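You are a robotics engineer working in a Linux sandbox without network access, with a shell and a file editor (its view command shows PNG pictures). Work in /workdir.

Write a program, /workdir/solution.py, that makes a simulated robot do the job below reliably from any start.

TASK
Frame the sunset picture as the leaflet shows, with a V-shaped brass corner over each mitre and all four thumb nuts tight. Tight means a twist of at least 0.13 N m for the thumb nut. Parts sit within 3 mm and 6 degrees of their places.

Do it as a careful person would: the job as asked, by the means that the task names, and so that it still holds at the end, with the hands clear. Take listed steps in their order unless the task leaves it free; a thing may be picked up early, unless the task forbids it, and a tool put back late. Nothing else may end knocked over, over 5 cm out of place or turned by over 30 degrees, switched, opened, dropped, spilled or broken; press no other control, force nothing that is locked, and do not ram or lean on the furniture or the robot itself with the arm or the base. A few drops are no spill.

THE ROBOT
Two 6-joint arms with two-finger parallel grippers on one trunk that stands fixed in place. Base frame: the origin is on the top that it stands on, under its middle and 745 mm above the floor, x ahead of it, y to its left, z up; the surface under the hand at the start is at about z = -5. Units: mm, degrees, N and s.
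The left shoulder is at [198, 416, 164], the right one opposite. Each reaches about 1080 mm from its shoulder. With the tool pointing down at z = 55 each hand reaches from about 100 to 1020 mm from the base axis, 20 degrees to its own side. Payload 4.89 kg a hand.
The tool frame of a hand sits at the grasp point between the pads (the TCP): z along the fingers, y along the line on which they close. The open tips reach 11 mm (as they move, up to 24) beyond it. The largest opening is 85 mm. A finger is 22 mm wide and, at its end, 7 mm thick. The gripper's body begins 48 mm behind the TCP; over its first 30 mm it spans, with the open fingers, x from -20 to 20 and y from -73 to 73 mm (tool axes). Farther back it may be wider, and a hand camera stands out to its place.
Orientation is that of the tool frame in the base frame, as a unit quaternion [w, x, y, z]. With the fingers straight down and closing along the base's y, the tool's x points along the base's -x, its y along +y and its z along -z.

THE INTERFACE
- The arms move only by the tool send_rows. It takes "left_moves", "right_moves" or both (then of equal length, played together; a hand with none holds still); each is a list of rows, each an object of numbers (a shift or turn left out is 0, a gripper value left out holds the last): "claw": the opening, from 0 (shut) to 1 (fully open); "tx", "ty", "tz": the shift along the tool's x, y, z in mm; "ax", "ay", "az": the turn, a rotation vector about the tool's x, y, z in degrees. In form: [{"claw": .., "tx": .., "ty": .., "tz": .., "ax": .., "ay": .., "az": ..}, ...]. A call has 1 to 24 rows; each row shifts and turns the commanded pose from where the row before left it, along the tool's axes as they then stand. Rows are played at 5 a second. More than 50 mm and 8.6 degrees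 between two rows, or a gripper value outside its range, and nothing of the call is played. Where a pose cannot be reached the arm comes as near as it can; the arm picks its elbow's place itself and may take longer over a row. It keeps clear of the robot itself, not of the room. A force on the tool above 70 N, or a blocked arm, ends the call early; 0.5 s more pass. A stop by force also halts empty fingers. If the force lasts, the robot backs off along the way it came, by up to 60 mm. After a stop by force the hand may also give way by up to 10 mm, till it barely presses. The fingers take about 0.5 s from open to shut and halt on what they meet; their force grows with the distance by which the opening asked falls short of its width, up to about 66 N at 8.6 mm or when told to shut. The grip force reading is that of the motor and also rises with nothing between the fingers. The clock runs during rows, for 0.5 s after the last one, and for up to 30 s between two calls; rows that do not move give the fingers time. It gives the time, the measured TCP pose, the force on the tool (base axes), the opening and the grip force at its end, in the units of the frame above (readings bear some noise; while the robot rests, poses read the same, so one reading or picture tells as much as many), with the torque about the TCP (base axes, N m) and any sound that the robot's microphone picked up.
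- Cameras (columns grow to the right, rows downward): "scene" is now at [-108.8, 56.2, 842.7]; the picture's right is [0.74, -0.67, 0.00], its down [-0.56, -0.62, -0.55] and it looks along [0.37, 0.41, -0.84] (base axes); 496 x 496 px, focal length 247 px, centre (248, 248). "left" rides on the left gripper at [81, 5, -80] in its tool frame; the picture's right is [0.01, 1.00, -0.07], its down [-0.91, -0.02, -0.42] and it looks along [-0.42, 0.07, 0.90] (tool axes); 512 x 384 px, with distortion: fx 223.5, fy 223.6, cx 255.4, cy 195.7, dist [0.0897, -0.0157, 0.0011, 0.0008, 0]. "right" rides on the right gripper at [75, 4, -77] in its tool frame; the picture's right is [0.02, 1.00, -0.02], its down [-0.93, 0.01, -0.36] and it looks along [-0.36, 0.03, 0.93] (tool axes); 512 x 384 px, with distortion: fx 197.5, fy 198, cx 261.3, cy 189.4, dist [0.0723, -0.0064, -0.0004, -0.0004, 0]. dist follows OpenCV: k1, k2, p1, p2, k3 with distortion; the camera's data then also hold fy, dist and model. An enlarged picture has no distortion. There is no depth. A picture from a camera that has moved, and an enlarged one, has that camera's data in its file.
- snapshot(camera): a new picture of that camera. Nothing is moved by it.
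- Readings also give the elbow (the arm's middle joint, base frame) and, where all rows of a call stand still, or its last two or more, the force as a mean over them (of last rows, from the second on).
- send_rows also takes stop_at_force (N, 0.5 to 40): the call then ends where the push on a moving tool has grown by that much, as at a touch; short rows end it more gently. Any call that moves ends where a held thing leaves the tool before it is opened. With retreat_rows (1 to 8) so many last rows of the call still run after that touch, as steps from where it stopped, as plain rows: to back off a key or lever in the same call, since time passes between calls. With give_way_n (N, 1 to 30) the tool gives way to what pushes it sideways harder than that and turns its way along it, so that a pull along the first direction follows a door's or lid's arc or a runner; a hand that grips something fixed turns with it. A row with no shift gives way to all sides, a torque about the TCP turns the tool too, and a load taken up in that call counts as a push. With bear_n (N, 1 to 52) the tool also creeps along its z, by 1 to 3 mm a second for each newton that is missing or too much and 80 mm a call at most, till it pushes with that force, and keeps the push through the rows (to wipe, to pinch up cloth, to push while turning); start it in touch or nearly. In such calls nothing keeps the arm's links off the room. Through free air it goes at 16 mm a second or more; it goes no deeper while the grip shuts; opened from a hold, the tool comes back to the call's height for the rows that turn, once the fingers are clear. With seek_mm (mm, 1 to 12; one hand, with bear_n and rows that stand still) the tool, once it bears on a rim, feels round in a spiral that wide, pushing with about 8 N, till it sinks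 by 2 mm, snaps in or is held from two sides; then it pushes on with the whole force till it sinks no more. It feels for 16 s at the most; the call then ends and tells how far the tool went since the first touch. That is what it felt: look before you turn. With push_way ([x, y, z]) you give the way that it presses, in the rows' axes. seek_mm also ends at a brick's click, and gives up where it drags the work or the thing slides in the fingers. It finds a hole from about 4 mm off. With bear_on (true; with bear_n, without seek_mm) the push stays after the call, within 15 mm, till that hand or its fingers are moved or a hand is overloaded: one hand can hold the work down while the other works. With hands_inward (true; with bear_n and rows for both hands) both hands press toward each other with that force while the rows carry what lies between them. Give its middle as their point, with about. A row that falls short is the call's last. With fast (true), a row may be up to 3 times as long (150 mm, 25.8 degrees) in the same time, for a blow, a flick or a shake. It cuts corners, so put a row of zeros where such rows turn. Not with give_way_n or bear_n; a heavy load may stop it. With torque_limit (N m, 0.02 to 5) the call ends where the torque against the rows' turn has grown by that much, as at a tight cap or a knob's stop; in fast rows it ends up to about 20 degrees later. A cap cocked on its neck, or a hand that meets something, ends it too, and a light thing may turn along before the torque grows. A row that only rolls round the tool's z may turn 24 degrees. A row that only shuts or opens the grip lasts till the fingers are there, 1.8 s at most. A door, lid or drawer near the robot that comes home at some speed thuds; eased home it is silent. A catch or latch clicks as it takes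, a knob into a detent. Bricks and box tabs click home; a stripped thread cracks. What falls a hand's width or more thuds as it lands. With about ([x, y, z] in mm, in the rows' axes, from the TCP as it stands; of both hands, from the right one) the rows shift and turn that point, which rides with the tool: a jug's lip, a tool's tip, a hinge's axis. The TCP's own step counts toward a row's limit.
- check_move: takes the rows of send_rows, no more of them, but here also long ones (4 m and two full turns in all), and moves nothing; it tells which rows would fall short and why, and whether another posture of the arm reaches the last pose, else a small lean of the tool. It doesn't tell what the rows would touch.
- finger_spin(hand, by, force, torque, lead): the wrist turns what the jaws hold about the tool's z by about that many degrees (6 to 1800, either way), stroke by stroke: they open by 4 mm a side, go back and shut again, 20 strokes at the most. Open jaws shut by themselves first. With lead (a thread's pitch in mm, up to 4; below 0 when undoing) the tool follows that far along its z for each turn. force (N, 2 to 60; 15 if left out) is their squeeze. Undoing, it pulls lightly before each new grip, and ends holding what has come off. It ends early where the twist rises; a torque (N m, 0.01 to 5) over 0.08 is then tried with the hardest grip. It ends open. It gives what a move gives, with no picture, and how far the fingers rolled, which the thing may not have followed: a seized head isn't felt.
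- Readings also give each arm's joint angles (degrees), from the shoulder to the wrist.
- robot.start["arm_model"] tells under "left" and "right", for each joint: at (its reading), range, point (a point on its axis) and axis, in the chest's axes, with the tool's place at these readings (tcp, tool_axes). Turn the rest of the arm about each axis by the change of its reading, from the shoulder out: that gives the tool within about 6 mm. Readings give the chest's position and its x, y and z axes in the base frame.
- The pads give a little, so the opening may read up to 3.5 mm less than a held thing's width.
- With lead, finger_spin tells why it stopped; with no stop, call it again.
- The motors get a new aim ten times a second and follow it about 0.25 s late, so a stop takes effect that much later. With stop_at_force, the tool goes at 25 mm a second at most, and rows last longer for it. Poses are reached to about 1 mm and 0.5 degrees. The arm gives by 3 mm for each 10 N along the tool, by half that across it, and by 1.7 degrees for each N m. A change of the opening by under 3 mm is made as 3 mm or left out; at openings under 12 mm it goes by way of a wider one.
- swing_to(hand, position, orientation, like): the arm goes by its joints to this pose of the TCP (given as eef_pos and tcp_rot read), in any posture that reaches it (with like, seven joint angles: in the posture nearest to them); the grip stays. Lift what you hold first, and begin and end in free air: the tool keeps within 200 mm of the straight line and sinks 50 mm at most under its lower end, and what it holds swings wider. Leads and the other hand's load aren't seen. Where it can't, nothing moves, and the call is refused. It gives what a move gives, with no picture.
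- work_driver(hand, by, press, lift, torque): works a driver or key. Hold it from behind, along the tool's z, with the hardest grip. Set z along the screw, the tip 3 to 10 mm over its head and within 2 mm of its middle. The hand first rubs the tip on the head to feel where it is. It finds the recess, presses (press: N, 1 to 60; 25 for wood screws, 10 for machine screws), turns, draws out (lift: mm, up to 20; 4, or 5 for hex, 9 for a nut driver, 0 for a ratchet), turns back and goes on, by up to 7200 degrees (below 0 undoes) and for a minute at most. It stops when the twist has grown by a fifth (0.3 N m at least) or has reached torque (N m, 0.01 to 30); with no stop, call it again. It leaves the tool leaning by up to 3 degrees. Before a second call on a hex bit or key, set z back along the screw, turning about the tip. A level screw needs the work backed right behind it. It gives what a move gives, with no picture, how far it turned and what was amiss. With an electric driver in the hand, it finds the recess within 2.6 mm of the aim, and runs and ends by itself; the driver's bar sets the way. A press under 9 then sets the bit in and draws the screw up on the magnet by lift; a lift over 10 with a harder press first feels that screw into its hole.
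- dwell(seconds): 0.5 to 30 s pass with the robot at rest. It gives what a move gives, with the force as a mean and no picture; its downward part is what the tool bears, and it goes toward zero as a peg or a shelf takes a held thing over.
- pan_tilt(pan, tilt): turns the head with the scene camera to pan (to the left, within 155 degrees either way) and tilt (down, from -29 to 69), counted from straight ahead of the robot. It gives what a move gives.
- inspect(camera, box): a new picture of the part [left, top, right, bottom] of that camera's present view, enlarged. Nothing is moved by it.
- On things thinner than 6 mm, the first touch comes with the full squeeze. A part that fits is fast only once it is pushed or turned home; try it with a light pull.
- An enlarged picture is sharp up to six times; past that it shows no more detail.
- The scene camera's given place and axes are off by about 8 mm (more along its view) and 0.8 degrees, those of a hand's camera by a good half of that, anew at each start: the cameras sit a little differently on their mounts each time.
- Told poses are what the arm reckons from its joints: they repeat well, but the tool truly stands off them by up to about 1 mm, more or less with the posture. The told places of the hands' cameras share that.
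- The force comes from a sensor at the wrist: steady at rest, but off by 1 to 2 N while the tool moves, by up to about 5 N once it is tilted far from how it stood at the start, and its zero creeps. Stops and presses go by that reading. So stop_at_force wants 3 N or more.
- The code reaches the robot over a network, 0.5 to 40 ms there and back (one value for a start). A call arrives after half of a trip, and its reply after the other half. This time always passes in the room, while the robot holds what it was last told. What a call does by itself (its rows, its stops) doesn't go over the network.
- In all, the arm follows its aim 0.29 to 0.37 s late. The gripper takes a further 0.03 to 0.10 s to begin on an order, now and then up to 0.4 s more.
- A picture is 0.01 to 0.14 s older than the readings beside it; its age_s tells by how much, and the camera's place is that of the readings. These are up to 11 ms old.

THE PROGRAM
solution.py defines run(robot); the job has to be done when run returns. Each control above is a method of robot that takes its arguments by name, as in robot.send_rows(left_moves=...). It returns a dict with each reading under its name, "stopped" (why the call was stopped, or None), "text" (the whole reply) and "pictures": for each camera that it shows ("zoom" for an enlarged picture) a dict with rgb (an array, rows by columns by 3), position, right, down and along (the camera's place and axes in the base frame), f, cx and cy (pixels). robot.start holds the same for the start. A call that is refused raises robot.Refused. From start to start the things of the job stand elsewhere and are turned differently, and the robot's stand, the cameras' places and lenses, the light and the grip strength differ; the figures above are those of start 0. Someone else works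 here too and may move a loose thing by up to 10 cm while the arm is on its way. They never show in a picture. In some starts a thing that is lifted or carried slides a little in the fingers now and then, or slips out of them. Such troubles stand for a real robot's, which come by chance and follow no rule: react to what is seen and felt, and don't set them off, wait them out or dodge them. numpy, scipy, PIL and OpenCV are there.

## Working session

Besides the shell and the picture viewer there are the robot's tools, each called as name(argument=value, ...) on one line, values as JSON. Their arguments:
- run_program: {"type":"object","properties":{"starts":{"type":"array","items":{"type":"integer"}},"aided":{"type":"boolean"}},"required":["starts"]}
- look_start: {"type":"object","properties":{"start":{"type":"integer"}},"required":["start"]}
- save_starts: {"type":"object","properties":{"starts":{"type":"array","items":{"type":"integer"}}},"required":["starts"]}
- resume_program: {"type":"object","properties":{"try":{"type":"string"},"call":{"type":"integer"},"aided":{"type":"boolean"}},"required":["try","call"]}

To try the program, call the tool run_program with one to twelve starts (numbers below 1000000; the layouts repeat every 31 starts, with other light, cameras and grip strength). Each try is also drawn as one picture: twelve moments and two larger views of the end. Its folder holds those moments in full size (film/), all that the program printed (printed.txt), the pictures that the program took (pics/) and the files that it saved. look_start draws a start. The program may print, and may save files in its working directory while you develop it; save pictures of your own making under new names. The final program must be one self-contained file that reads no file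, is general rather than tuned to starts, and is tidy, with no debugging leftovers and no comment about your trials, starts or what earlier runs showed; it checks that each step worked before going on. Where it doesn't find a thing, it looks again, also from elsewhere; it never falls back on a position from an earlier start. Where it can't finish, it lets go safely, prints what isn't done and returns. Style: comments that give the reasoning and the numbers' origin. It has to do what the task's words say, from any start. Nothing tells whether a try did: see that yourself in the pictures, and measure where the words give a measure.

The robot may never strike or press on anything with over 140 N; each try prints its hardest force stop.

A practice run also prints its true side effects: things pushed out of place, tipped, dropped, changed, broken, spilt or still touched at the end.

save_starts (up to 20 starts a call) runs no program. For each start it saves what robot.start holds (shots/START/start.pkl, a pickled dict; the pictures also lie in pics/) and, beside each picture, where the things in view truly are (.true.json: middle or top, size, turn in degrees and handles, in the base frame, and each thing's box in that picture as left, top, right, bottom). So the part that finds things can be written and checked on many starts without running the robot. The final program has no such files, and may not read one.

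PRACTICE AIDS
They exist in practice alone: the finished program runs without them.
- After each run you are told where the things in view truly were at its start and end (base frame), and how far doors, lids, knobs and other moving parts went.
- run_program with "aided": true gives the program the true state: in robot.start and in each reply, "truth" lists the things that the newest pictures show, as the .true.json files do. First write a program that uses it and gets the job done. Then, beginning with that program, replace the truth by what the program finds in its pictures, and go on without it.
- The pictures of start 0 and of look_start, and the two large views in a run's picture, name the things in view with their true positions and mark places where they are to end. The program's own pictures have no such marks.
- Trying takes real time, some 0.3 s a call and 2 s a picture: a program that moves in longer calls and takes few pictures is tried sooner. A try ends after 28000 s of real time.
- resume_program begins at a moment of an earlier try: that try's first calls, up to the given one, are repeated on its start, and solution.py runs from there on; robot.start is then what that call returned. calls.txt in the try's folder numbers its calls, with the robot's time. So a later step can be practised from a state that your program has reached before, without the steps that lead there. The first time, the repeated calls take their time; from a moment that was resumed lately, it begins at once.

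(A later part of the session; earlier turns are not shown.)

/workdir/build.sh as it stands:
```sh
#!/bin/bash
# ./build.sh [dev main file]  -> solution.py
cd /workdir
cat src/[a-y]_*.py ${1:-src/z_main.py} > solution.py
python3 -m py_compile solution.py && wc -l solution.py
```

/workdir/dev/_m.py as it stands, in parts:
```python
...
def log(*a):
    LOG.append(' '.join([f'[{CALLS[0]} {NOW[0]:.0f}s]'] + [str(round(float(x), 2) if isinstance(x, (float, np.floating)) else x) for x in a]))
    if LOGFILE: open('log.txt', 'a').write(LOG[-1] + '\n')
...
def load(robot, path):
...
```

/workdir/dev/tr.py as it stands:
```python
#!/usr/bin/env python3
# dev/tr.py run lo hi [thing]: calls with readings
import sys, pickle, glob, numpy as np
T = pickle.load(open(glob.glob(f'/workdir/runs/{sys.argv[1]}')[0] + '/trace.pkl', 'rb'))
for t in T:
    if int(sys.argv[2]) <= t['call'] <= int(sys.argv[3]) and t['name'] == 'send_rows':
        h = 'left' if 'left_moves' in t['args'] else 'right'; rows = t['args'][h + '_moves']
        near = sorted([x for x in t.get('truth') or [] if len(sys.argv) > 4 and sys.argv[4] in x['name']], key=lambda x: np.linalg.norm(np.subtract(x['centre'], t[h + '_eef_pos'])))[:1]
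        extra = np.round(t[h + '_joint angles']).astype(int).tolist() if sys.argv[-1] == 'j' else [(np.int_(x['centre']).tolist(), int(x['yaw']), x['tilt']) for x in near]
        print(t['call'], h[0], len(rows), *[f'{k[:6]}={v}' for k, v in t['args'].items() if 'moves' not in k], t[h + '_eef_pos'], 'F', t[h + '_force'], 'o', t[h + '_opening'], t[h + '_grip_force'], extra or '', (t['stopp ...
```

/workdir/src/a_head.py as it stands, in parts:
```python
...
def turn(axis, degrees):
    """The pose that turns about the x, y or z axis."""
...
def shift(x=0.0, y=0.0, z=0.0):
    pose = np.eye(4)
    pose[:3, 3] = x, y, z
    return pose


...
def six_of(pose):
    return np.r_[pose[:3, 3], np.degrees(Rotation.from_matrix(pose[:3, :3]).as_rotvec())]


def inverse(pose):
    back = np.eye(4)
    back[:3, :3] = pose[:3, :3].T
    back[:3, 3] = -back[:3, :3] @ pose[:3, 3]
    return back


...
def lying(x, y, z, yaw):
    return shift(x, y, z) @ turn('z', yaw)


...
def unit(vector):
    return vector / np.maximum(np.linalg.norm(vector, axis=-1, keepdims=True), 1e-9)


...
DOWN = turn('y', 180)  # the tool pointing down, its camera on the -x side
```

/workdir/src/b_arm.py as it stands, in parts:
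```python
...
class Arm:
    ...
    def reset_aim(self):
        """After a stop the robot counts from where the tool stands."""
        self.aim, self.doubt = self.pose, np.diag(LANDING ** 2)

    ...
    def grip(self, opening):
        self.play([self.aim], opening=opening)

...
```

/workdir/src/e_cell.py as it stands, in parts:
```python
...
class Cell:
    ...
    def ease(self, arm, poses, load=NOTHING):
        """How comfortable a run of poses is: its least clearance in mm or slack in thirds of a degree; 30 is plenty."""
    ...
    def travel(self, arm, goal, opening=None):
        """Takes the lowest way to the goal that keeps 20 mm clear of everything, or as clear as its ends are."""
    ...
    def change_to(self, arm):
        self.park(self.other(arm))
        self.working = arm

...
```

run_program(starts=[351,354,360,362,363,364,365,366,367,368], aided=true)

```text
start 351: the program ran to its end; ended at 1524 s after 773 calls; force stops 0; side effects: none; picture: runs/046_start351/film.png
truly, at the start (base frame, mm): frame back panel middle [284.0, 9.0, 23.0], turned -90.0 degrees; sunset picture middle [264.0, 431.0, 76.0], turned 2.0 degrees; black spacer middle [291.0, 292.0, 14.0], turned -93.0 degrees; cream window mount middle [466.0, 284.0, 13.0], turned -93.0 degrees; clear pane middle [263.0, 473.0, 76.0], turned 2.0 degrees; long frame rail middle [305.0, -145.0, 10.0], turned 10.0 degrees; short frame rail middle [39.0, -266.0, 10.0], turned -170.0 degrees; long frame rail middle [275.0, -314.0, 10.0], turned 7.0 degrees; short frame rail middle [291.0, -227.0, 10.0], turned 4.0 degrees; brass corner middle [307.0, -408.0, 13.0], turned 92.0 degrees; brass corner middle [378.0, -438.0, 13.0], turned 92.0 degrees;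 brass corner middle [450.0, -475.0, 13.0], turned -109.0 degrees; thumb nut middle [433.0, 95.0, 6.0], turned 12.0 degrees; thumb nut middle [436.0, -43.0, 6.0], turned -72.0 degrees; framing leaflet middle [591.0, -41.0, 129.0], turned -87.0 degrees; corner rest middle [343.0, -431.0, 5.0], turned -112.0 degrees
truly, at the end (base frame, mm): frame back panel middle [283.0, 9.0, 23.0], turned -90.0 degrees; sunset picture middle [283.0, 10.0, 14.0], turned -90.0 degrees; black spacer middle [283.0, 9.0, 18.0], turned -90.0 degrees; cream window mount middle [284.0, 9.0, 21.0], turned -90.0 degrees; clear pane middle [283.0, 10.0, 24.0], turned 90.0 degrees; long frame rail middle [206.0, 8.0, 23.0], turned -90.0 degrees; short frame rail middle [284.0, -91.0, 23.0], turned 0.0 degrees; long frame rail middle [360.0, 10.0, 23.0], turned 90.0 degrees; short frame rail middle [283.0, 109.0, 23.0], turned -179.0 degrees; brass corner middle [232.0, -389.0, 13.0], turned 65.0 degrees; brass corner middle [306.0, -409.0, 13.0], turned 94.0 degrees; brass corner middle [379.0, -436.0, 13.0], turned 94.0 degrees; thumb nut middle [433.0, 95.0, 6.0], turned 12.0 degrees; thumb nut middle [436.0, -43.0, 6.0], turned -72.0 degrees; thumb nut middle [141.0, -8.0, 6.0], turned -18.0 degrees
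truly, parts that move: door lever turns from 0 (shut) to 40 (open) degrees: -0 at the start, -0 to -0 on the way, -0 at the end; light switch rocker turns from -7 (shut) to 7 (open) degrees: 7 at the start, 7 to 7 on the way, 7 at the end
[172] Trouble with the window mount: the left arm: stopped in row 7 (left hand): the held thing left the tool; the commanded pose is now the measured one.
[367] Trouble with a short rail: the left arm: stopped in row 5 (left hand): the held thing left the tool; the commanded pose is now the measured one.
[413] Trouble with a short rail: the short rail is not where it seemed to be.
[459] Trouble with a short rail: the right arm finds no clear way to [294. 340.  75.].
[487] Trouble with a short rail: the short rail was not between the fingers.
[535] Trouble with a short rail: the short rail was not between the fingers.
[642] Trouble with a short rail: the short rail was not between the fingers.
[697] Trouble with a short rail: the short rail was not between the fingers.
[732] Trouble with a short rail: the short rail is not where it seemed to be.
[767] Trouble with a short rail: the short rail is not where it seemed to be.
[768] NOT DONE from step 10
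end step 10 sim 1524 real 1460 cpu 357

start 354: the simulator could not run this start; take another

start 360: the simulator could not run this start; take another

start 362: the program ran to its end; ended at 1804 s after 1075 calls; force stops 0; side effects: none; picture: runs/046_start362/film.png
truly, at the start (base frame, mm): frame back panel middle [347.0, 299.0, 22.0], turned -86.0 degrees; sunset picture middle [326.0, 764.0, 80.0], turned 1.0 degrees; black spacer middle [307.0, 554.0, 10.0], turned -87.0 degrees; cream window mount middle [489.0, 581.0, 9.0], turned -82.0 degrees; clear pane middle [327.0, 719.0, 80.0], turned 1.0 degrees; long frame rail middle [249.0, 1.0, 9.0], turned 8.0 degrees; short frame rail middle [341.0, 127.0, 9.0], turned -174.0 degrees; long frame rail middle [157.0, -168.0, 9.0], turned 67.0 degrees; short frame rail middle [353.0, 67.0, 9.0], turned -6.0 degrees; brass corner middle [346.0, -88.0, 11.0], turned 78.0 degrees; brass corner middle [438.0, -89.0, 11.0], turned -89.0 degrees; brass corner middle [515.0, -87.0, 11.0], turned -108.0 degrees; brass corner middle [603.0, -79.0, 11.0], turned -81.0 degrees; thumb nut middle [484.0, 261.0, 4.0], turned -168.0 degrees; thumb nut middle [497.0, 371.0, 4.0], turned -100.0 degrees; corner rest middle [481.0, -86.0, 3.0], turned -88.0 degrees
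truly, at the end (base frame, mm): frame back panel middle [354.0, 324.0, 22.0], turned -103.0 degrees; sunset picture middle [354.0, 324.0, 13.0], turned -103.0 degrees; cream window mount middle [354.0, 324.0, 21.0], turned 77.0 degrees; clear pane middle [354.0, 325.0, 24.0], turned -103.0 degrees; long frame rail middle [274.0, 343.0, 22.0], turned -103.0 degrees; short frame rail middle [379.0, 430.0, 22.0], turned 167.0 degrees; long frame rail middle [435.0, 306.0, 22.0], turned 77.0 degrees; short frame rail middle [330.0, 219.0, 22.0], turned -13.0 degrees; brass corner middle [395.0, 225.0, 35.0], turned 77.0 degrees; brass corner middle [314.0, 424.0, 36.0], turned -103.0 degrees; brass corner middle [275.0, 254.0, 35.0], turned -13.0 degrees; brass corner middle [434.0, 396.0, 35.0], turned 167.0 degrees; thumb nut middle [456.0, 409.0, 44.0], turned 42.0 degrees; thumb nut middle [129.0, 337.0, 4.0], turned -16.0 degrees; thumb nut middle [408.0, 204.0, 44.0], turned 130.0 degrees; thumb nut middle [253.0, 240.0, 44.0], turned 63.0 degrees
truly, parts that move: light switch rocker turns from -7 (shut) to 7 (open) degrees: 7 at the start, 7 to 7 on the way, 7 at the end
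[118] Trouble with the picture: the picture does not lie flat on the panel.
[162] Trouble with the picture: the picture does not lie flat on the panel.
[268] Trouble with the window mount: the mount has moved.
[883] Trouble with a thumb nut: the right arm: stopped in row 20 (right hand): the arm was blocked (arm near the robot's body); the commanded pose is now th
[903] Trouble with a thumb nut: the right arm: stopped in row 2 (right hand): the arm was blocked (hand on the robot's body); the commanded pose is now the 
[906] Trouble letting go: the right arm: a pose is out of reach.
[909] Trouble letting go: the right arm: a pose is out of reach.
[911] Trouble with a thumb nut: the right arm: a pose is out of reach.
[941] Trouble with a thumb nut: there is no clear place for the nut.
[961] Trouble with a thumb nut: the left arm: a pose is out of reach.
[985] Trouble with a thumb nut: there is no clear place for the nut.
[1006] Trouble with a thumb nut: the left arm: stopped in row 6 (left hand): the arm was blocked (arm near the robot's body); the commanded pose is now the m
[1033] Trouble with a thumb nut: there is no clear place for the nut.
[1070] Trouble with a thumb nut: the left arm: a pose is out of reach.
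[1071] NOT DONE from step 19
end step 19 sim 1804 real 1813 cpu 259

start 363: the program ran to its end; ended at 1597 s after 966 calls; force stops 0; side effects: none; picture: runs/046_start363/film.png
truly, at the start (base frame, mm): frame back panel middle [280.0, 15.0, 16.0], turned -179.0 degrees; black spacer middle [422.0, 334.0, 0.0], turned -89.0 degrees; cream window mount middle [222.0, 320.0, 5.0], turned -86.0 degrees; long frame rail middle [327.0, -125.0, 2.0], turned 4.0 degrees; short frame rail middle [46.0, -231.0, 2.0], turned 112.0 degrees; long frame rail middle [350.0, -180.0, 2.0], turned -1.0 degrees; short frame rail middle [338.0, -293.0, 2.0], turned 3.0 degrees; brass corner middle [370.0, -393.0, 5.0], turned 106.0 degrees; brass corner middle [451.0, -370.0, 5.0], turned 110.0 degrees; brass corner middle [531.0, -339.0, 5.0], turned 95.0 degrees; brass corner middle [606.0, -320.0, 5.0], turned -70.0 degrees; thumb nut middle [431.0, -55.0, -2.0], turned 30.0 degrees; thumb nut middle [480.0, -136.0, -2.0], turned -96.0 degrees; framing leaflet middle [630.0, -57.0, 122.0], turned -87.0 degrees; corner rest middle [492.0, -356.0, -3.0], turned -72.0 degrees; folded orange t-shirt middle [440.0, -584.0, 20.0]
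truly, at the end (base frame, mm): frame back panel middle [280.0, 14.0, 16.0], turned -179.0 degrees; sunset picture middle [281.0, 14.0, 7.0], turned -180.0 degrees; cream window mount middle [280.0, 13.0, 15.0], turned 1.0 degrees; clear pane middle [280.0, 14.0, 18.0], turned 1.0 degrees; long frame rail middle [281.0, -71.0, 16.0], turned 1.0 degrees; short frame rail middle [170.0, 12.0, 16.0], turned -89.0 degrees; long frame rail middle [279.0, 98.0, 16.0], turned -179.0 degrees; short frame rail middle [390.0, 15.0, 16.0], turned 91.0 degrees; brass corner middle [370.0, -48.0, 30.0], turned 91.0 degrees; brass corner middle [193.0, -50.0, 30.0], turned 1.0 degrees; brass corner middle [368.0, 78.0, 30.0], turned -179.0 degrees; brass corner middle [191.0, 75.0, 30.0], turned -89.0 degrees; thumb nut middle [389.0, -66.0, 39.0], turned 82.0 degrees; thumb nut middle [172.0, 93.0, 39.0], turned -131.0 degrees; thumb nut middle [386.0, 97.0, 39.0], turned 100.0 degrees; thumb nut middle [175.0, -69.0, 39.0], turned -141.0 degrees
truly, parts that move: door lever turns from 0 (shut) to 40 (open) degrees: -0 at the start, -0 to -0 on the way, -0 at the end; light switch rocker turns from -7 (shut) to 7 (open) degrees: 7 at the start, 7 to 7 on the way, 7 at the end
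[98] Trouble with the picture: the left arm: stopped in row 5 (left hand): the held thing left the tool; the commanded pose is now the measured one.
[156] Trouble with the spacer: the spacer has moved.
[269] Trouble with the pane: the pane does not lie flat on the panel.
[282] Trouble with the pane: the pane is not in sight.
end step 19 sim 1597 real 1898 cpu 176

start 364: the program ran to its end; ended at 1332 s after 869 calls; force stops 0; side effects: none; picture: runs/046_start364/film.png
truly, at the start (base frame, mm): frame back panel middle [330.0, 78.0, 23.0], turned -85.0 degrees; sunset picture middle [337.0, 497.0, 78.0], turned -4.0 degrees; black spacer middle [266.0, 336.0, 8.0], turned -88.0 degrees; cream window mount middle [462.0, 354.0, 12.0], turned -87.0 degrees; long frame rail middle [350.0, -81.0, 10.0], turned 8.0 degrees; short frame rail middle [279.0, -200.0, 10.0], turned -7.0 degrees; long frame rail middle [11.0, -214.0, 10.0], turned 53.0 degrees; short frame rail middle [280.0, -248.0, 10.0], turned -5.0 degrees; brass corner middle [267.0, -353.0, 13.0], turned -87.0 degrees; brass corner middle [351.0, -352.0, 13.0], turned -93.0 degrees; brass corner middle [426.0, -349.0, 13.0], turned 71.0 degrees; thumb nut middle [486.0, 34.0, 6.0], turned -98.0 degrees; thumb nut middle [478.0, 155.0, 6.0], turned 127.0 degrees; thumb nut middle [401.0, -176.0, 6.0], turned -168.0 degrees; framing leaflet middle [615.0, -36.0, 135.0], turned -94.0 degrees; corner rest middle [307.0, -352.0, 5.0], turned -89.0 degrees
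truly, at the end (base frame, mm): frame back panel middle [329.0, 77.0, 23.0], turned -85.0 degrees; sunset picture middle [330.0, 77.0, 14.0], turned 95.0 degrees; cream window mount middle [329.0, 77.0, 22.0], turned -85.0 degrees; clear pane middle [330.0, 78.0, 25.0], turned 95.0 degrees; long frame rail middle [251.0, 70.0, 23.0], turned -85.0 degrees; short frame rail middle [338.0, -25.0, 23.0], turned 5.0 degrees; long frame rail middle [407.0, 84.0, 23.0], turned 95.0 degrees; short frame rail middle [320.0, 180.0, 23.0], turned -175.0 degrees; brass corner middle [395.0, 1.0, 36.0], turned 95.0 degrees; brass corner middle [263.0, 155.0, 36.0], turned -85.0 degrees; brass corner middle [279.0, -10.0, 36.0], turned 5.0 degrees; brass corner middle [380.0, 165.0, 36.0], turned -175.0 degrees; thumb nut middle [245.0, 170.0, 44.0], turned -106.0 degrees; thumb nut middle [263.0, -29.0, 44.0], turned 124.0 degrees; thumb nut middle [414.0, -15.0, 44.0], turned 12.0 degrees; thumb nut middle [395.0, 184.0, 44.0], turned -152.0 degrees
truly, parts that move: light switch rocker turns from -7 (shut) to 7 (open) degrees: 7 at the start, 7 to 7 on the way, 7 at the end
end step 19 sim 1332 real 1734 cpu 84

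start 365: the program ran to its end; ended at 1217 s after 827 calls; force stops 0; side effects: none; picture: runs/046_start365/film.png
truly, at the start (base frame, mm): frame back panel middle [304.0, 164.0, 26.0], turned -85.0 degrees; sunset picture middle [285.0, 586.0, 87.0], turned 4.0 degrees; black spacer middle [234.0, 440.0, 9.0], turned -89.0 degrees; cream window mount middle [422.0, 441.0, 13.0], turned -88.0 degrees; clear pane middle [288.0, 635.0, 87.0], turned 4.0 degrees; long frame rail middle [337.0, 1.0, 12.0], turned 2.0 degrees; short frame rail middle [290.0, -116.0, 12.0], turned -3.0 degrees; long frame rail middle [352.0, -43.0, 12.0], turned 3.0 degrees; short frame rail middle [511.0, -136.0, 12.0], turned -180.0 degrees; brass corner middle [387.0, -226.0, 15.0], turned -106.0 degrees; brass corner middle [464.0, -226.0, 15.0], turned 73.0 degrees; brass corner middle [543.0, -237.0, 15.0], turned -89.0 degrees; brass corner middle [612.0, -240.0, 15.0], turned 57.0 degrees; thumb nut middle [479.0, 89.0, 7.0], turned -120.0 degrees; thumb nut middle [503.0, 34.0, 7.0], turned 71.0 degrees; light switch rocker middle [707.0, 480.0, 453.0], turned to 7.0 degrees (shut -7.0, open 7.0)
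truly, at the end (base frame, mm): frame back panel middle [304.0, 163.0, 26.0], turned -85.0 degrees; sunset picture middle [304.0, 163.0, 16.0], turned -85.0 degrees; cream window mount middle [304.0, 163.0, 24.0], turned -85.0 degrees; clear pane middle [303.0, 163.0, 28.0], turned 95.0 degrees; long frame rail middle [216.0, 156.0, 26.0], turned -85.0 degrees; short frame rail middle [294.0, 276.0, 26.0], turned -175.0 degrees; long frame rail middle [391.0, 170.0, 26.0], turned 95.0 degrees; short frame rail middle [313.0, 49.0, 26.0], turned 5.0 degrees; brass corner middle [377.0, 77.0, 40.0], turned 95.0 degrees; brass corner middle [360.0, 261.0, 40.0], turned -175.0 degrees; brass corner middle [247.0, 66.0, 40.0], turned 5.0 degrees; brass corner middle [230.0, 249.0, 40.0], turned -85.0 degrees; thumb nut middle [210.0, 266.0, 49.0], turned 39.0 degrees; thumb nut middle [397.0, 60.0, 49.0], turned -64.0 degrees; thumb nut middle [378.0, 281.0, 49.0], turned 134.0 degrees; thumb nut middle [230.0, 45.0, 49.0], turned -133.0 degrees
truly, parts that move: light switch rocker turns from -7 (shut) to 7 (open) degrees: 7 at the start, 7 to 7 on the way, 7 at the end
end step 19 sim 1218 real 1439 cpu 80

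start 366: the program ran to its end; ended at 1246 s after 813 calls; force stops 0; side effects: none; picture: runs/046_start366/film.png
truly, at the start (base frame, mm): frame back panel middle [232.0, -16.0, 24.0], turned -93.0 degrees; sunset picture middle [303.0, 415.0, 81.0], turned 180.0 degrees; black spacer middle [241.0, 271.0, 13.0], turned -87.0 degrees; cream window mount middle [421.0, 260.0, 12.0], turned -98.0 degrees; long frame rail middle [313.0, -176.0, 10.0], turned 6.0 degrees; short frame rail middle [405.0, -310.0, 10.0], turned 15.0 degrees; long frame rail middle [371.0, -223.0, 10.0], turned 3.0 degrees; short frame rail middle [6.0, -170.0, 10.0], turned -93.0 degrees; brass corner middle [263.0, -400.0, 13.0], turned 76.0 degrees; brass corner middle [339.0, -396.0, 13.0], turned 71.0 degrees; brass corner middle [416.0, -406.0, 13.0], turned 68.0 degrees; thumb nut middle [457.0, 76.0, 6.0], turned 15.0 degrees; thumb nut middle [394.0, 120.0, 6.0], turned 53.0 degrees; thumb nut middle [450.0, -117.0, 6.0], turned -2.0 degrees; thumb nut middle [517.0, 214.0, 6.0], turned 78.0 degrees; framing leaflet middle [616.0, -75.0, 129.0], turned -92.0 degrees
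truly, at the end (base frame, mm): frame back panel middle [232.0, -17.0, 24.0], turned -93.0 degrees; sunset picture middle [232.0, -17.0, 15.0], turned -93.0 degrees; cream window mount middle [232.0, -17.0, 23.0], turned -93.0 degrees; clear pane middle [232.0, -17.0, 26.0], turned 86.0 degrees; long frame rail middle [314.0, -22.0, 24.0], turned 87.0 degrees; short frame rail middle [225.0, -124.0, 24.0], turned -3.0 degrees; long frame rail middle [150.0, -13.0, 24.0], turned -93.0 degrees; short frame rail middle [238.0, 90.0, 24.0], turned 177.0 degrees; brass corner middle [166.0, -99.0, 37.0], turned -4.0 degrees; brass corner middle [176.0, 73.0, 37.0], turned -93.0 degrees; brass corner middle [299.0, 66.0, 37.0], turned 176.0 degrees; brass corner middle [289.0, -106.0, 37.0], turned 86.0 degrees; thumb nut middle [159.0, 92.0, 46.0], turned 38.0 degrees; thumb nut middle [147.0, -116.0, 46.0], turned 36.0 degrees; thumb nut middle [305.0, -125.0, 46.0], turned -17.0 degrees; thumb nut middle [317.0, 82.0, 46.0], turned 94.0 degrees
truly, parts that move: door lever turns from 0 (shut) to 40 (open) degrees: -0 at the start, -0 to -0 on the way, -0 at the end; light switch rocker turns from -7 (shut) to 7 (open) degrees: 7 at the start, 7 to 7 on the way, 7 at the end
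end step 19 sim 1246 real 1441 cpu 85

start 367: the program ran to its end; ended at 1379 s after 872 calls; force stops 0; side effects: none; picture: runs/046_start367/film.png
truly, at the start (base frame, mm): frame back panel middle [221.0, 141.0, 19.0], turned 178.0 degrees; sunset picture middle [385.0, 528.0, 74.0], turned -6.0 degrees; black spacer middle [297.0, 370.0, 11.0], turned -93.0 degrees; cream window mount middle [480.0, 345.0, 8.0], turned -100.0 degrees; long frame rail middle [292.0, -255.0, 6.0], turned -12.0 degrees; short frame rail middle [339.0, -146.0, 6.0], turned -6.0 degrees; long frame rail middle [267.0, -84.0, 6.0], turned -10.0 degrees; short frame rail middle [255.0, -22.0, 6.0], turned 5.0 degrees; brass corner middle [267.0, -347.0, 9.0], turned -105.0 degrees; brass corner middle [345.0, -349.0, 9.0], turned 107.0 degrees; brass corner middle [427.0, -341.0, 9.0], turned -64.0 degrees; thumb nut middle [384.0, 175.0, 2.0], turned 18.0 degrees; thumb nut middle [463.0, -20.0, 2.0], turned 177.0 degrees; thumb nut middle [512.0, 100.0, 2.0], turned 119.0 degrees; thumb nut middle [445.0, -260.0, 2.0], turned -12.0 degrees; framing leaflet middle [641.0, 15.0, 134.0], turned -96.0 degrees
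truly, at the end (base frame, mm): frame back panel middle [221.0, 141.0, 19.0], turned 178.0 degrees; sunset picture middle [221.0, 141.0, 10.0], turned 178.0 degrees; cream window mount middle [221.0, 141.0, 18.0], turned -2.0 degrees; clear pane middle [221.0, 142.0, 21.0], turned -2.0 degrees; long frame rail middle [218.0, 62.0, 19.0], turned -2.0 degrees; short frame rail middle [118.0, 144.0, 19.0], turned -92.0 degrees; long frame rail middle [222.0, 220.0, 19.0], turned 178.0 degrees; short frame rail middle [323.0, 138.0, 19.0], turned 89.0 degrees; brass corner middle [301.0, 80.0, 32.0], turned 89.0 degrees; brass corner middle [140.0, 202.0, 32.0], turned -91.0 degrees; brass corner middle [305.0, 197.0, 32.0], turned 179.0 degrees; brass corner middle [136.0, 85.0, 32.0], turned -1.0 degrees; thumb nut middle [318.0, 63.0, 40.0], turned -135.0 degrees; thumb nut middle [322.0, 214.0, 40.0], turned 7.0 degrees; thumb nut middle [123.0, 220.0, 40.0], turned 76.0 degrees; thumb nut middle [119.0, 69.0, 40.0], turned -56.0 degrees
truly, parts that move: light switch rocker turns from -7 (shut) to 7 (open) degrees: 7 at the start, 7 to 7 on the way, 7 at the end
end step 19 sim 1379 real 1729 cpu 91

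start 368: the program ran to its end; ended at 1476 s after 935 calls; force stops 0; side effects: none; picture: runs/046_start368/film.png
truly, at the start (base frame, mm): frame back panel middle [340.0, 141.0, 24.0], turned -92.0 degrees; black spacer middle [305.0, 403.0, 13.0], turned -93.0 degrees; cream window mount middle [495.0, 402.0, 12.0], turned -90.0 degrees; long frame rail middle [339.0, -29.0, 10.0], turned -6.0 degrees; short frame rail middle [307.0, -150.0, 10.0], turned -10.0 degrees; long frame rail middle [329.0, -95.0, 10.0], turned -7.0 degrees; short frame rail middle [47.0, -178.0, 10.0], turned 61.0 degrees; brass corner middle [198.0, -243.0, 12.0], turned 79.0 degrees; brass corner middle [275.0, -250.0, 12.0], turned 96.0 degrees; brass corner middle [357.0, -249.0, 12.0], turned 92.0 degrees; brass corner middle [439.0, -255.0, 12.0], turned -83.0 degrees; thumb nut middle [509.0, -19.0, 5.0], turned -178.0 degrees; thumb nut middle [493.0, -53.0, 5.0], turned 61.0 degrees; thumb nut middle [487.0, -109.0, 5.0], turned -21.0 degrees; framing leaflet middle [641.0, 42.0, 133.0], turned -95.0 degrees; mount rest middle [402.0, 397.0, 4.0], turned -95.0 degrees
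truly, at the end (base frame, mm): frame back panel middle [340.0, 143.0, 24.0], turned -93.0 degrees; sunset picture middle [340.0, 143.0, 14.0], turned -92.0 degrees; cream window mount middle [340.0, 142.0, 23.0], turned -93.0 degrees; clear pane middle [340.0, 143.0, 26.0], turned -92.0 degrees; long frame rail middle [251.0, 146.0, 24.0], turned -93.0 degrees; short frame rail middle [334.0, 28.0, 24.0], turned -3.0 degrees; long frame rail middle [428.0, 139.0, 24.0], turned 87.0 degrees; short frame rail middle [344.0, 257.0, 24.0], turned 177.0 degrees; brass corner middle [401.0, 48.0, 38.0], turned 88.0 degrees; brass corner middle [409.0, 233.0, 38.0], turned 178.0 degrees; brass corner middle [270.0, 53.0, 38.0], turned -2.0 degrees; brass corner middle [278.0, 238.0, 38.0], turned -92.0 degrees; thumb nut middle [429.0, 251.0, 48.0], turned -165.0 degrees; thumb nut middle [260.0, 258.0, 48.0], turned -112.0 degrees; thumb nut middle [250.0, 35.0, 48.0], turned 154.0 degrees; thumb nut middle [419.0, 27.0, 48.0], turned 95.0 degrees
[237] Trouble with a long rail: the left arm: stopped in row 7 (left hand): the held thing left the tool; the commanded pose is now the measured one.
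[292] Trouble with a long rail: the left arm: stopped in row 5 (left hand): the held thing left the tool; the commanded pose is now the measured one.
[636] Trouble with a thumb nut: the nut has moved.
end step 19 sim 1476 real 1726 cpu 105
```

```bash
cd /workdir; df -h . | tail -1; free -m | head -2; python3 dev/ev.py 046; awk '/STEP 10/,0' runs/046_start351/log.txt | cut -c1-150 | head -48
```

```text
/dev/vda        252G   12G   70G  15% /
               total        used        free      shared  buff/cache   available
Mem:            3984         410        3505          13         341        3574
046_start351 layout 10 good 8 off ['corner 344/25/0', 'corner 338/4/0', 'corner 366/4/0', 'corner 370/164/0'] troubles 10 sim 1524.4
/workdir/runs/046_start354 no trace
/workdir/runs/046_start360 no trace
046_start362 layout 21 good 14 off ['nut 163/3/0'] troubles 14 sim 1804.0
046_start363 layout 22 good 15 off [] troubles 4 sim 1597.0
046_start364 layout 23 good 15 off [] troubles 0 sim 1331.7
046_start365 layout 24 good 15 off [] troubles 0 sim 1217.5
046_start366 layout 25 good 15 off [] troubles 0 sim 1246.1
046_start367 layout 26 good 15 off [] troubles 0 sim 1378.8
046_start368 layout 27 good 15 off [] troubles 3 sim 1475.8
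[339 578s] STEP 10 a short rail
[339 578s] plan short rail left lean 0 [12.6]
[342 582s]    seen short rail [ 291.8 -223.8   -0.2 -175.3    0. ] 0.52
[342 582s] measure short rail [ 0.44 -0.26 -0.    0.    0.    0.  ] 0.93
[342 582s] plan short rail left lean 0 [12.6]
[346 590s] measure short rail [-0.07  0.32 -0.    0.    0.   -0.03] 1.0
[349 592s] measure short rail [ 0.47  0.22 -0.    0.    0.   -0.  ] 0.99
[351 595s] grip short rail 24.8 24.57
[359 607s] panel [-0.11 -0.58 -0.2 ] 0.98
[360 609s] in hand [-0.51  0.72  3.06 -0.76 -0.42 -0.33] 0.91
[364 616s] short 8.84 [-0.1  0.4 -0.8]
[365 620s] wiggle 0.4 4.84 [-3.3  2.7  7.3]
[366 623s] wiggle 1.2 4.44 [-3.4  2.7  7.7]
[367 625s]    TEXT stopped in row 5 (left hand): the held thing left the tool; the commanded pose is now the measured one
[367 625s] Trouble with a short rail: the left arm: stopped in row 5 (left hand): the held thing left the tool; the commanded pose is now the measured
[373 631s] panel [ 1.65 -0.56  0.13] 0.81
[373 631s] plan short rail left lean 0 [-7.17]
[379 637s]    seen short rail [323.2   6.2  -0.2 -89.4   0. ] 0.07
[379 637s]    seen short rail [470.9 208.1  -0.2 -13.6   0. ] 0.07
[379 637s]    seen short rail [315.6  34.1  25.3 -89.4   0. ] 0.06
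[385 648s]    seen short rail [328.5   8.2  -0.2  93.4   0. ] 0.08
[385 648s]    seen short rail [282.2 228.3  -0.2  -2.4   0. ] 0.07
[385 648s]    seen short rail [250.1   6.2  -0.2  92.    0. ] 0.07
[391 658s]    seen short rail [326.1  12.1  -0.2 -88.    0. ] 0.07
[391 658s]    seen short rail [282.6 105.8  11.1   0.7   0. ] 0.06
[391 658s]    seen short rail [250.1   7.9  -0.2  92.7   0. ] 0.06
[391 658s] measure short rail [-2.29  0.22 -0.    0.   -0.   -1.25] 0.28
[391 658s] fetch short rail -5.35
[391 658s] shove [-19.28  22.98   0.  ]
[395 676s] plan short rail left lean 0 [-7.17]
[401 681s]    seen short rail [320.2  11.2  -0.2 -88.    0. ] 0.08
[401 681s]    seen short rail [250.3   7.3  -0.2  92.    0. ] 0.07
[401 681s]    seen short rail [282.7 106.   11.1   1.4   0. ] 0.07
[407 691s]    seen short rail [282.2 106.4  11.1   0.7   0. ] 0.07
[413 702s]    seen short rail [471.4 208.1  -0.2 -13.6   0. ] 0.07
[413 702s]    seen short rail [316.1  32.2  25.3 -89.4   0. ] 0.07
[413 702s]    seen short rail [294.1 -97.7  -0.2 180.    0. ] 0.07
[413 702s] Trouble with a short rail: the short rail is not where it seemed to be.
[417 712s] panel [ 0.33 -0.26  0.03] 0.8
[442 760s]    seen short rail [295.3 343.1  -0.2 168.    0. ] 0.12
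[442 760s]    seen short rail [ 295.3 -384.2   -0.2  -17.7    0. ] 0.11
[442 760s]    seen short rail [288.5 329.7  11.1 169.4   0. ] 0.1
[442 760s]    seen short rail [280.5 245.7  -0.2 177.1   0. ] 0.1
[442 760s]    seen short rail [511.5 403.5  11.1 -88.5   0. ] 0.08
[442 760s]    seen corner [ 240.5 -407.5   11.1 -118.6    0. ] 0.3
[442 760s]    seen corner [ 439.3 -451.1   11.1   71.3    0. ] 0.25
[442 760s]    seen corner [ 395.2 -453.2   11.1  -91.8    0. ] 0.22
[442 760s]    seen corner [ 324.5 -423.4   11.1  -90.4    0. ] 0.22
```

```bash
cd /workdir && awk '/STEP 19/,0' runs/046_start362/log.txt | cut -c1-190 | grep -v seen | head -32; echo; grep -A14 "STEP 19\|STEP 18" runs/034_start145/log.txt | grep "plan\|STEP" | cut -c1-150
```

```text
[873 1426s] STEP 19 a thumb nut
[877 1434s] panel [ 0.2  -0.17 -0.02] 0.92
[877 1434s] plan nut right lean 30 [-1.42]
[881 1439s] measure nut [-0.45  0.87 -0.    0.    0.    0.  ] 0.63
[881 1439s] plan nut right lean 30 [-2.11]
[883 1446s] Trouble with a thumb nut: the right arm: stopped in row 20 (right hand): the arm was blocked (arm near the robot's body); the commanded pose is now the measured one.
[887 1452s] panel [ 0.18  0.07 -0.  ] 0.88
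[890 1455s] panel [ 0.    0.   -0.01] 0.87
[890 1455s] plan nut right lean 30 [-2.11]
[894 1459s] measure nut [-1.26  0.88 -0.    0.    0.   -0.  ] 0.73
[894 1459s] plan nut right lean 30 [-1.87]
[898 1466s] measure nut [ 0.47  0.7  -0.   -0.   -0.    0.  ] 0.73
[902 1468s] measure nut [ 0.3   1.49 -0.   -0.   -0.    0.  ] 0.81
[903 1469s] Trouble with a thumb nut: the right arm: stopped in row 2 (right hand): the arm was blocked (hand on the robot's body); the commanded pose is now the measured one.
[906 1472s]    TEXT right hand out of reach, approached as far as the arm can: row 2 (row 2: the arm would meet the robot's body; short by 6.0 mm and 0.0 degrees)
[906 1472s] Trouble letting go: the right arm: a pose is out of reach.
[909 1475s]    TEXT right hand out of reach, approached as far as the arm can: row 2 (row 2: the arm would meet the robot's body; short by 6.0 mm and 0.0 degrees)
[909 1475s] Trouble letting go: the right arm: a pose is out of reach.
[910 1477s]    TEXT right hand out of reach, approached as far as the arm can: row 1 (row 1: the arm would meet the robot's body; short by 21.0 mm and 0.0 degrees)
[911 1477s] Trouble with a thumb nut: the right arm: a pose is out of reach.
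[918 1489s] panel [ 0.06 -0.21  0.03] 0.9
[921 1491s] panel [-0.02 -0.01 -0.01] 0.91
[921 1491s] plan nut left lean 45 [-4.44]
[932 1516s] bore 0.07
[932 1516s] measure nut [ 0.08  0.8  -0.    0.    0.   -0.  ] 0.53
[932 1516s] fetch nut 2.37
[941 1548s] Trouble with a thumb nut: there is no clear place for the nut.
[945 1553s] panel [-0.29 -0.1   0.02] 0.94
[948 1555s] panel [ 0.23  0.21 -0.05] 0.94
[948 1555s] plan nut right lean 30 [-1.9]
[955 1562s] bore -0.09
[955 1562s] measure nut [-0.07  0.96 -0.    0.    0.   -0.  ] 0.68

[699 1089s] STEP 18 a thumb nut
[699 1089s] plan nut right lean 30 [-1.54]
[704 1097s] plan nut right lean 30 [-1.45]
[709 1109s] plan nut right lean 30 [-1.45]
[713 1115s] plan nut right lean 30 [-1.45]
[720 1126s] plan nut right lean 30 [-1.54]
[821 1292s] STEP 19
```

```bash
cd /workdir && cat dev/mm.py | head -20; python3 dev/tr.py runs/046_start362 878 906 | cut -c1-170; python3 dev/mm.py 046 362:880,897,901,939; cat runs/04[0-6]_start*/log.txt | grep -o "Trouble with.*" | sed 's/row [0-9]*//; s/\[.*\]//; s/; the comm.*//; s/left arm\|right arm/arm/; s/(.* hand): //; s/long rail\|short rail/rail/g' | sort | uniq -c | sort -rn | head -50
```

```text
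#!/usr/bin/env python3
# dev/mm.py RUN start:call start:call ... [-c cols -s scale]: montage across tries -> dev/m.png
import sys, pickle, cv2, numpy as np, glob
a = sys.argv[1:]; cols, sc = 3, 0.8
if '-c' in a: i = a.index('-c'); cols = int(a[i+1]); del a[i:i+2]
if '-s' in a: i = a.index('-s'); sc = float(a[i+1]); del a[i:i+2]
ims, last = [], None
for item in a[1:]:
    s, calls = item.split(':')
    pics = pickle.load(open(glob.glob(f'/workdir/runs/{a[0]}_start{s}')[0] + '/pics.pkl', 'rb'))
    for c in calls.split(','):
        p = min(pics, key=lambda p: abs(p['call'] - int(c)))
        im = cv2.imdecode(p['rgb'], 1)[..., ::-1].copy(); im = cv2.resize(im, (int(512*sc), int(384*sc)), interpolation=cv2.INTER_AREA)
        cv2.putText(im, f"{s}:{p['call']}", (3, 14), 0, .5, (0, 255, 255), 1); ims.append(im)
cols = min(cols, len(ims))
while len(ims) % cols: ims.append(ims[0]*0)
cv2.imwrite('/workdir/dev/m.png', np.vstack([np.hstack(ims[i:i+cols]) for i in range(0, len(ims), cols)]))
     24 Trouble with the pane: the pane cannot be brought to the panel.
     23 Trouble with a thumb nut: the nut has moved.
     22 Trouble with the picture: dropped.
     17 Trouble with the pane: dropped.
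     17 Trouble with a thumb nut: dropped.
     16 Trouble with the picture: the picture is not in sight.
     15 Trouble with the spacer: the spacer is not where it seemed to be.
     11 Trouble with a thumb nut: the fingers missed the fallen nut.
     10 Trouble with a rail: the fingers missed the fallen rail.
     10 Trouble with a rail: the arm: stopped in  the held thing left the tool
      9 Trouble with the window mount: the mount does not go down.
      9 Trouble with the picture: the picture does not lie flat.
      9 Trouble with a rail: dropped.
      8 Trouble with the picture: probe.
      8 Trouble with a brass corner: the arm: stopped in  the held thing left the tool
      7 Trouble with a thumb nut: the arm: a pose is out of reach.
      6 Trouble with the spacer: the spacer has moved.
      6 Trouble with a thumb nut: the arm: stopped in  the arm was blocked (arm near the robot's body)
      5 Trouble with the window mount: the arm: stopped in  the held thing left the tool
      5 Trouble with the picture: the picture does not lie flat on the panel.
      5 Trouble with the pane: the pane is not in sight.
      5 Trouble with a rail: the rail is not where it seemed to be.
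      5 Trouble with a brass corner: the fingers missed the fallen corner.
      5 Trouble with a brass corner: the fingers missed the corner.
      5 Trouble with a brass corner: the corner has moved.
      4 Trouble with the pane: there is no room for a finger under the pane.
      4 Trouble with a thumb nut: there is no clear place for the nut.
      4 Trouble with a thumb nut: the nut is not where it seemed to be.
      4 Trouble with a rail: the rail was not between the fingers.
      4 Trouble with a brass corner: the corner is not where it seemed to be.
      4 Trouble with a brass corner: dropped.
      3 Trouble with the spacer: the spacer does not go down.
      3 Trouble with the spacer: dropped.
      3 Trouble with the picture: the fingers missed the picture.
      3 Trouble with the picture: the arm: stopped in  the held thing left the tool
      3 Trouble with a thumb nut: the arm: stopped in  the held thing left the tool
      3 Trouble with a rail: the rail has moved.
      3 Trouble with a rail: the fingers met something beside the rail.
      2 Trouble with the spacer: the arm: a pose is out of reach.
      2 Trouble with the picture: the picture cannot be brought to the panel.
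      2 Trouble with the pane: the pane does not lie flat on the panel.
      2 Trouble with the pane: probe.
      2 Trouble with a rail: the rail is not down on its seat.
      2 Trouble with a rail: no rail is in sight.
      2 Trouble with a brass corner: the corner has shifted in the fingers.
      1 Trouble with the window mount: the mount has moved.
      1 Trouble with the window mount: dropped.
      1 Trouble with the spacer: the spacer does not lie flat.
      1 Trouble with the picture: the picture slipped from the fingers.
      1 Trouble with the picture: the picture is not where it seemed to be.Traceback (most recent call last):
  File "/workdir/dev/tr.py", line 4, in <module>
    T = pickle.load(open(glob.glob(f'/workdir/runs/{sys.argv[1]}')[0] + '/trace.pkl', 'rb'))
                         ~~~~~~~~~~~~~~~~~~~~~~~~~~~~~~~~~~~~~~~~~^^^
IndexError: list index out of range
```

View /workdir/dev/m.png

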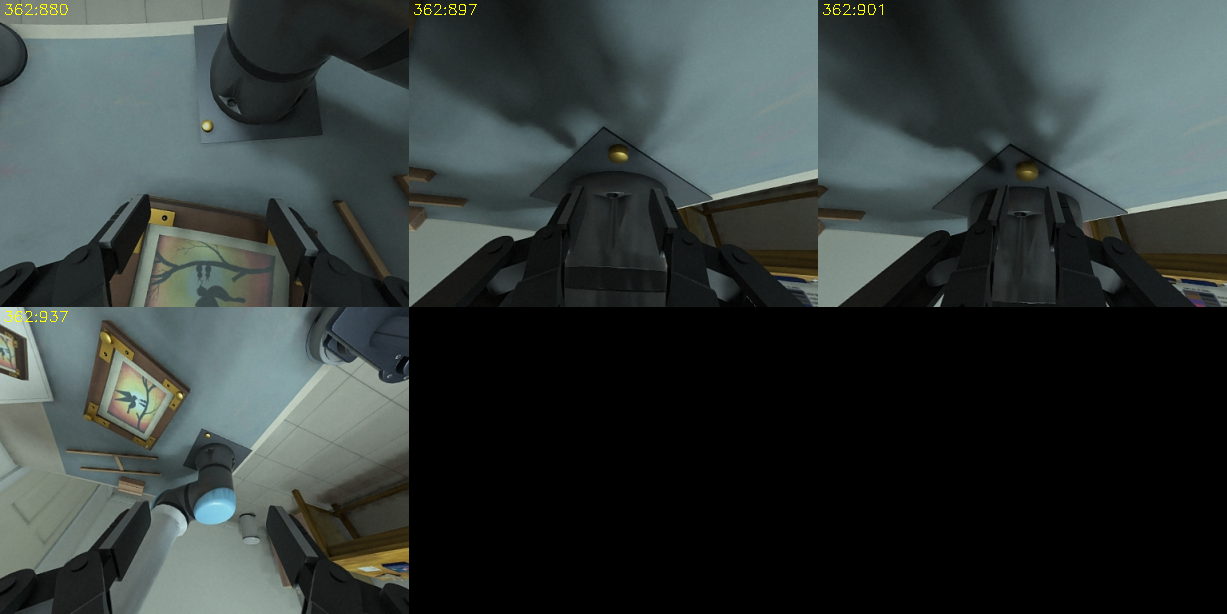

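```bash
cd /workdir; python3 dev/tr.py 046_start362 881 906 | cut -c1-170; python3 dev/tr.py 046_start362 882 884 j | cut -c1-250;  python3 dev/mm.py 046 362:898,902,881 -s 0.9; grep -A22 "STEP 18" runs/034_start145/log.txt | grep -v "seen\|plan\|panel" | cut -c1-130
```

```text
882 r 21 [145.3, 332.2, 89.6] F [0.2, -0.2, 0.9] o 50.0 0.1  row 20: the arm was blocked (arm near the rob
883 r 4 [161.4, 332.4, 99.3] F [0.5, -0.3, 0.6] o 50.0 0.0  
884 r 2 [161.3, 332.3, 99.2] F [0.3, 0.0, 1.1] o 50.0 0.0  
885 r 20 [405.2, 289.3, 243.9] F [-0.3, -0.3, 0.2] o 85.1 0.2  
886 r 1 [405.0, 289.4, 243.8] F [-0.1, -0.3, 0.3] o 85.1 0.1  
888 r 1 [405.0, 289.4, 243.8] F [-0.3, -0.2, 0.3] o 85.1 0.1  
889 r 1 [405.0, 289.4, 243.8] F [-0.2, -0.1, 0.2] o 85.1 0.0  
891 r 6 [225.3, 296.6, 134.8] F [1.6, -0.2, 0.8] o 85.1 0.0  
892 r 1 [226.0, 296.6, 134.7] F [1.3, -0.1, 0.6] o 85.1 0.0  
895 r 21 [135.2, 330.9, 62.8] F [-0.1, 0.0, 1.9] o 50.0 0.2  
896 r 1 [135.4, 330.7, 62.8] F [0.1, 0.1, 1.8] o 50.0 0.0  
899 r 1 [134.7, 332.0, 43.2] F [0.1, -1.9, 1.8] o 29.2 1.3  
900 r 1 [134.7, 332.0, 43.2] F [0.2, -2.0, 2.1] o 29.2 1.4  
903 r 4 stop_a=4.0 [134.5, 331.9, 42.2] F [0.4, -0.2, 0.4] o 29.2 0.1  row 2: the arm was blocked (hand on the robot
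904 r 2 [134.2, 331.7, 42.5] F [-0.6, -0.8, 0.2] o 29.2 0.8  
905 r 1 [134.4, 331.9, 42.7] F [0.7, 0.2, 1.0] o 39.2 0.7  
906 r 5 [134.6, 331.9, 43.7] F [0.6, 0.5, 0.8] o 39.2 0.0  
882 r 21 [145.3, 332.2, 89.6] F [0.2, -0.2, 0.9] o 50.0 0.1 [64, 39, 0, 80, 121, 62, -73] row 20: the arm was blocked (arm near the rob
883 r 4 [161.4, 332.4, 99.3] F [0.5, -0.3, 0.6] o 50.0 0.0 [64, 39, 0, 78, 118, 64, -48] 
884 r 2 [161.3, 332.3, 99.2] F [0.3, 0.0, 1.1] o 50.0 0.0 [64, 39, 0, 78, 118, 64, -48] 
[699 1089s] STEP 18 a thumb nut
[704 1097s] measure nut [-1.06  0.98 -0.    0.    0.   -0.  ] 0.69
[706 1106s]    TEXT right hand out of reach, approached as far as the arm can: row 7 (row 7: the arm would meet the robot's body; 
[706 1106s] Trouble with a thumb nut: the right arm: a pose is out of reach.
[713 1115s] measure nut [ 0.11  1.28 -0.    0.    0.   -0.  ] 0.66
[717 1122s] measure nut [-0.2  -4.51 -0.    0.    0.    0.  ] 0.19
[717 1122s] Trouble with a thumb nut: the nut has moved.
[727 1134s] measure nut [ 1.45  0.15 -0.   -0.   -0.   -0.  ] 1.0
[731 1142s] measure nut [-0.62  1.43 -0.   -0.   -0.    0.  ] 0.79
[734 1146s] grip nut 18.9 19.19
```

View /workdir/dev/m.png

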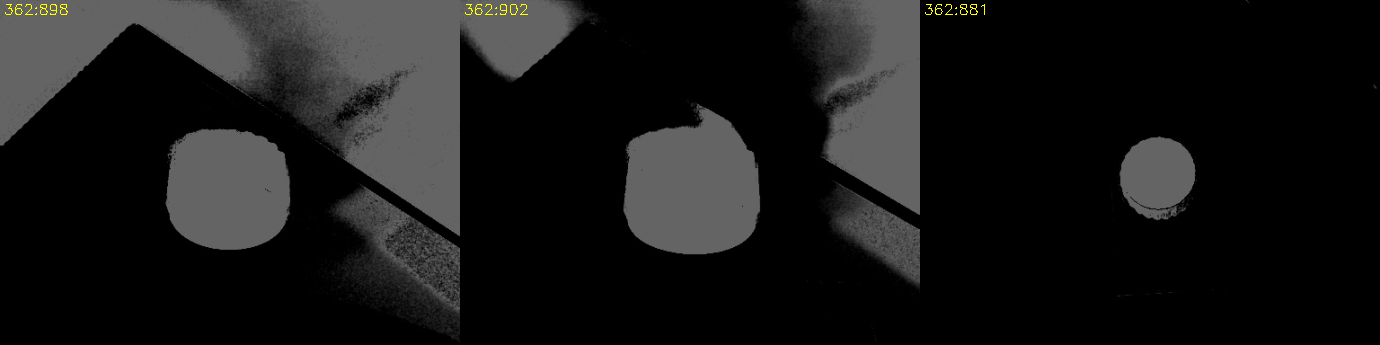

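```bash
cd /workdir && cat dev/p.sh; cat > dev/p8.py <<'E'
def run(robot):
    global LOGFILE
    LOGFILE = True
    cell = load(robot, '/workdir/runs/046_start362/state_19.pkl')
    for a in cell.left, cell.right: a.reset_aim()
    arm = cell.right; cell.change_to(arm)
    base = cell.left.chain.base; out = unit(np.array([129, 337]) - base[:2])
    frame = lying(*base[:2], cell.table, np.degrees(np.arctan2(out[1], out[0])))
    cell.travel(arm, frame @ shift(260, 0, 150) @ turn('z', 180) @ DOWN, 29)
    import re
    for opening in (29, 0):
      arm.grip(opening)
      for lean, yaw in [(0, 180), (0, 135), (0, 90), (15, 180), (30, 180), (30, 135), (30, 90), (45, 135), (45, 90), (45, 270), (60, 90), (60, 45), (60, 0)]:
        res = []
        for z in (8, 25, 50):
            def tool(r): return frame @ shift(r, 0, z) @ turn('y', lean) @ turn('z', yaw) @ shift(z=24) @ DOWN
            lo, hi = 70, 198
            for _ in range(6):
                mid = (lo + hi) / 2
                rows = [dict(zip(('tx', 'ty', 'tz', 'ax', 'ay', 'az'), six_of(inverse(a) @ b).round(2).tolist())) for a, b in ((arm.aim, tool(220)), (tool(220), tool(mid)))]
                text = robot.check_move(right_moves=rows)['text']
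                if 'every row is in reach' in text: hi = mid
                else: lo = mid; last = text
            res.append((int(hi), round(float(cell.ease(arm, [tool(hi)])), 1)))
        log(opening, lean, yaw, res)
    log(last)
E
dev/p.sh p8.py 2>&1 | tail -2; grep -n "^ *87[2-4] " runs/046_start362/calls.txt | cut -c1-100
```

```text
#!/bin/bash
# dev/p.sh probe.py : build a probe with its own run()
cd /workdir; cat src/z_main.py dev/devlib.py $1 > dev/_m.py; ./build.sh dev/_m.py
cat: p8.py: No such file or directory
2733 solution.py
872:872 1424.7 s send_rows
873:873 1426.3 s send_rows
874:874 1431.9 s send_rows
```

```bash
cd /workdir && dev/p.sh dev/p8.py
```

```text
2759 solution.py
```

resume_program(try="046_start362", call=873, aided=true)

```text
start 362: the program ran to its end; ended at 1439 s after 471 calls; force stops 0; side effects: none; picture: runs/047_start362/film.png
truly, at the start (base frame, mm): frame back panel middle [347.0, 299.0, 22.0], turned -86.0 degrees; sunset picture middle [326.0, 764.0, 80.0], turned 1.0 degrees; black spacer middle [307.0, 554.0, 10.0], turned -87.0 degrees; cream window mount middle [489.0, 581.0, 9.0], turned -82.0 degrees; clear pane middle [327.0, 719.0, 80.0], turned 1.0 degrees; long frame rail middle [249.0, 1.0, 9.0], turned 8.0 degrees; short frame rail middle [341.0, 127.0, 9.0], turned -174.0 degrees; long frame rail middle [157.0, -168.0, 9.0], turned 67.0 degrees; short frame rail middle [353.0, 67.0, 9.0], turned -6.0 degrees; brass corner middle [346.0, -88.0, 11.0], turned 78.0 degrees; brass corner middle [438.0, -89.0, 11.0], turned -89.0 degrees; brass corner middle [515.0, -87.0, 11.0], turned -108.0 degrees; brass corner middle [603.0, -79.0, 11.0], turned -81.0 degrees;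 thumb nut middle [484.0, 261.0, 4.0], turned -168.0 degrees; thumb nut middle [497.0, 371.0, 4.0], turned -100.0 degrees; corner rest middle [481.0, -86.0, 3.0], turned -88.0 degrees
truly, at the end (base frame, mm): frame back panel middle [354.0, 324.0, 22.0], turned -103.0 degrees; sunset picture middle [354.0, 324.0, 13.0], turned -103.0 degrees; black spacer middle [354.0, 325.0, 17.0], turned -103.0 degrees; cream window mount middle [354.0, 324.0, 21.0], turned 77.0 degrees; clear pane middle [354.0, 325.0, 24.0], turned -103.0 degrees; long frame rail middle [274.0, 343.0, 22.0], turned -103.0 degrees; short frame rail middle [379.0, 430.0, 22.0], turned 167.0 degrees; long frame rail middle [435.0, 306.0, 22.0], turned 77.0 degrees; short frame rail middle [330.0, 219.0, 22.0], turned -13.0 degrees; brass corner middle [395.0, 225.0, 35.0], turned 77.0 degrees; brass corner middle [314.0, 424.0, 36.0], turned -103.0 degrees; brass corner middle [275.0, 254.0, 35.0], turned -13.0 degrees; brass corner middle [434.0, 396.0, 35.0], turned 167.0 degrees; thumb nut middle [456.0, 409.0, 44.0], turned 42.0 degrees; thumb nut middle [408.0, 204.0, 44.0], turned 130.0 degrees; thumb nut middle [253.0, 240.0, 44.0], turned 63.0 degrees
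truly, parts that move: light switch rocker turns from -7 (shut) to 7 (open) degrees: 7 at the start, 7 to 7 on the way, 7 at the end
```

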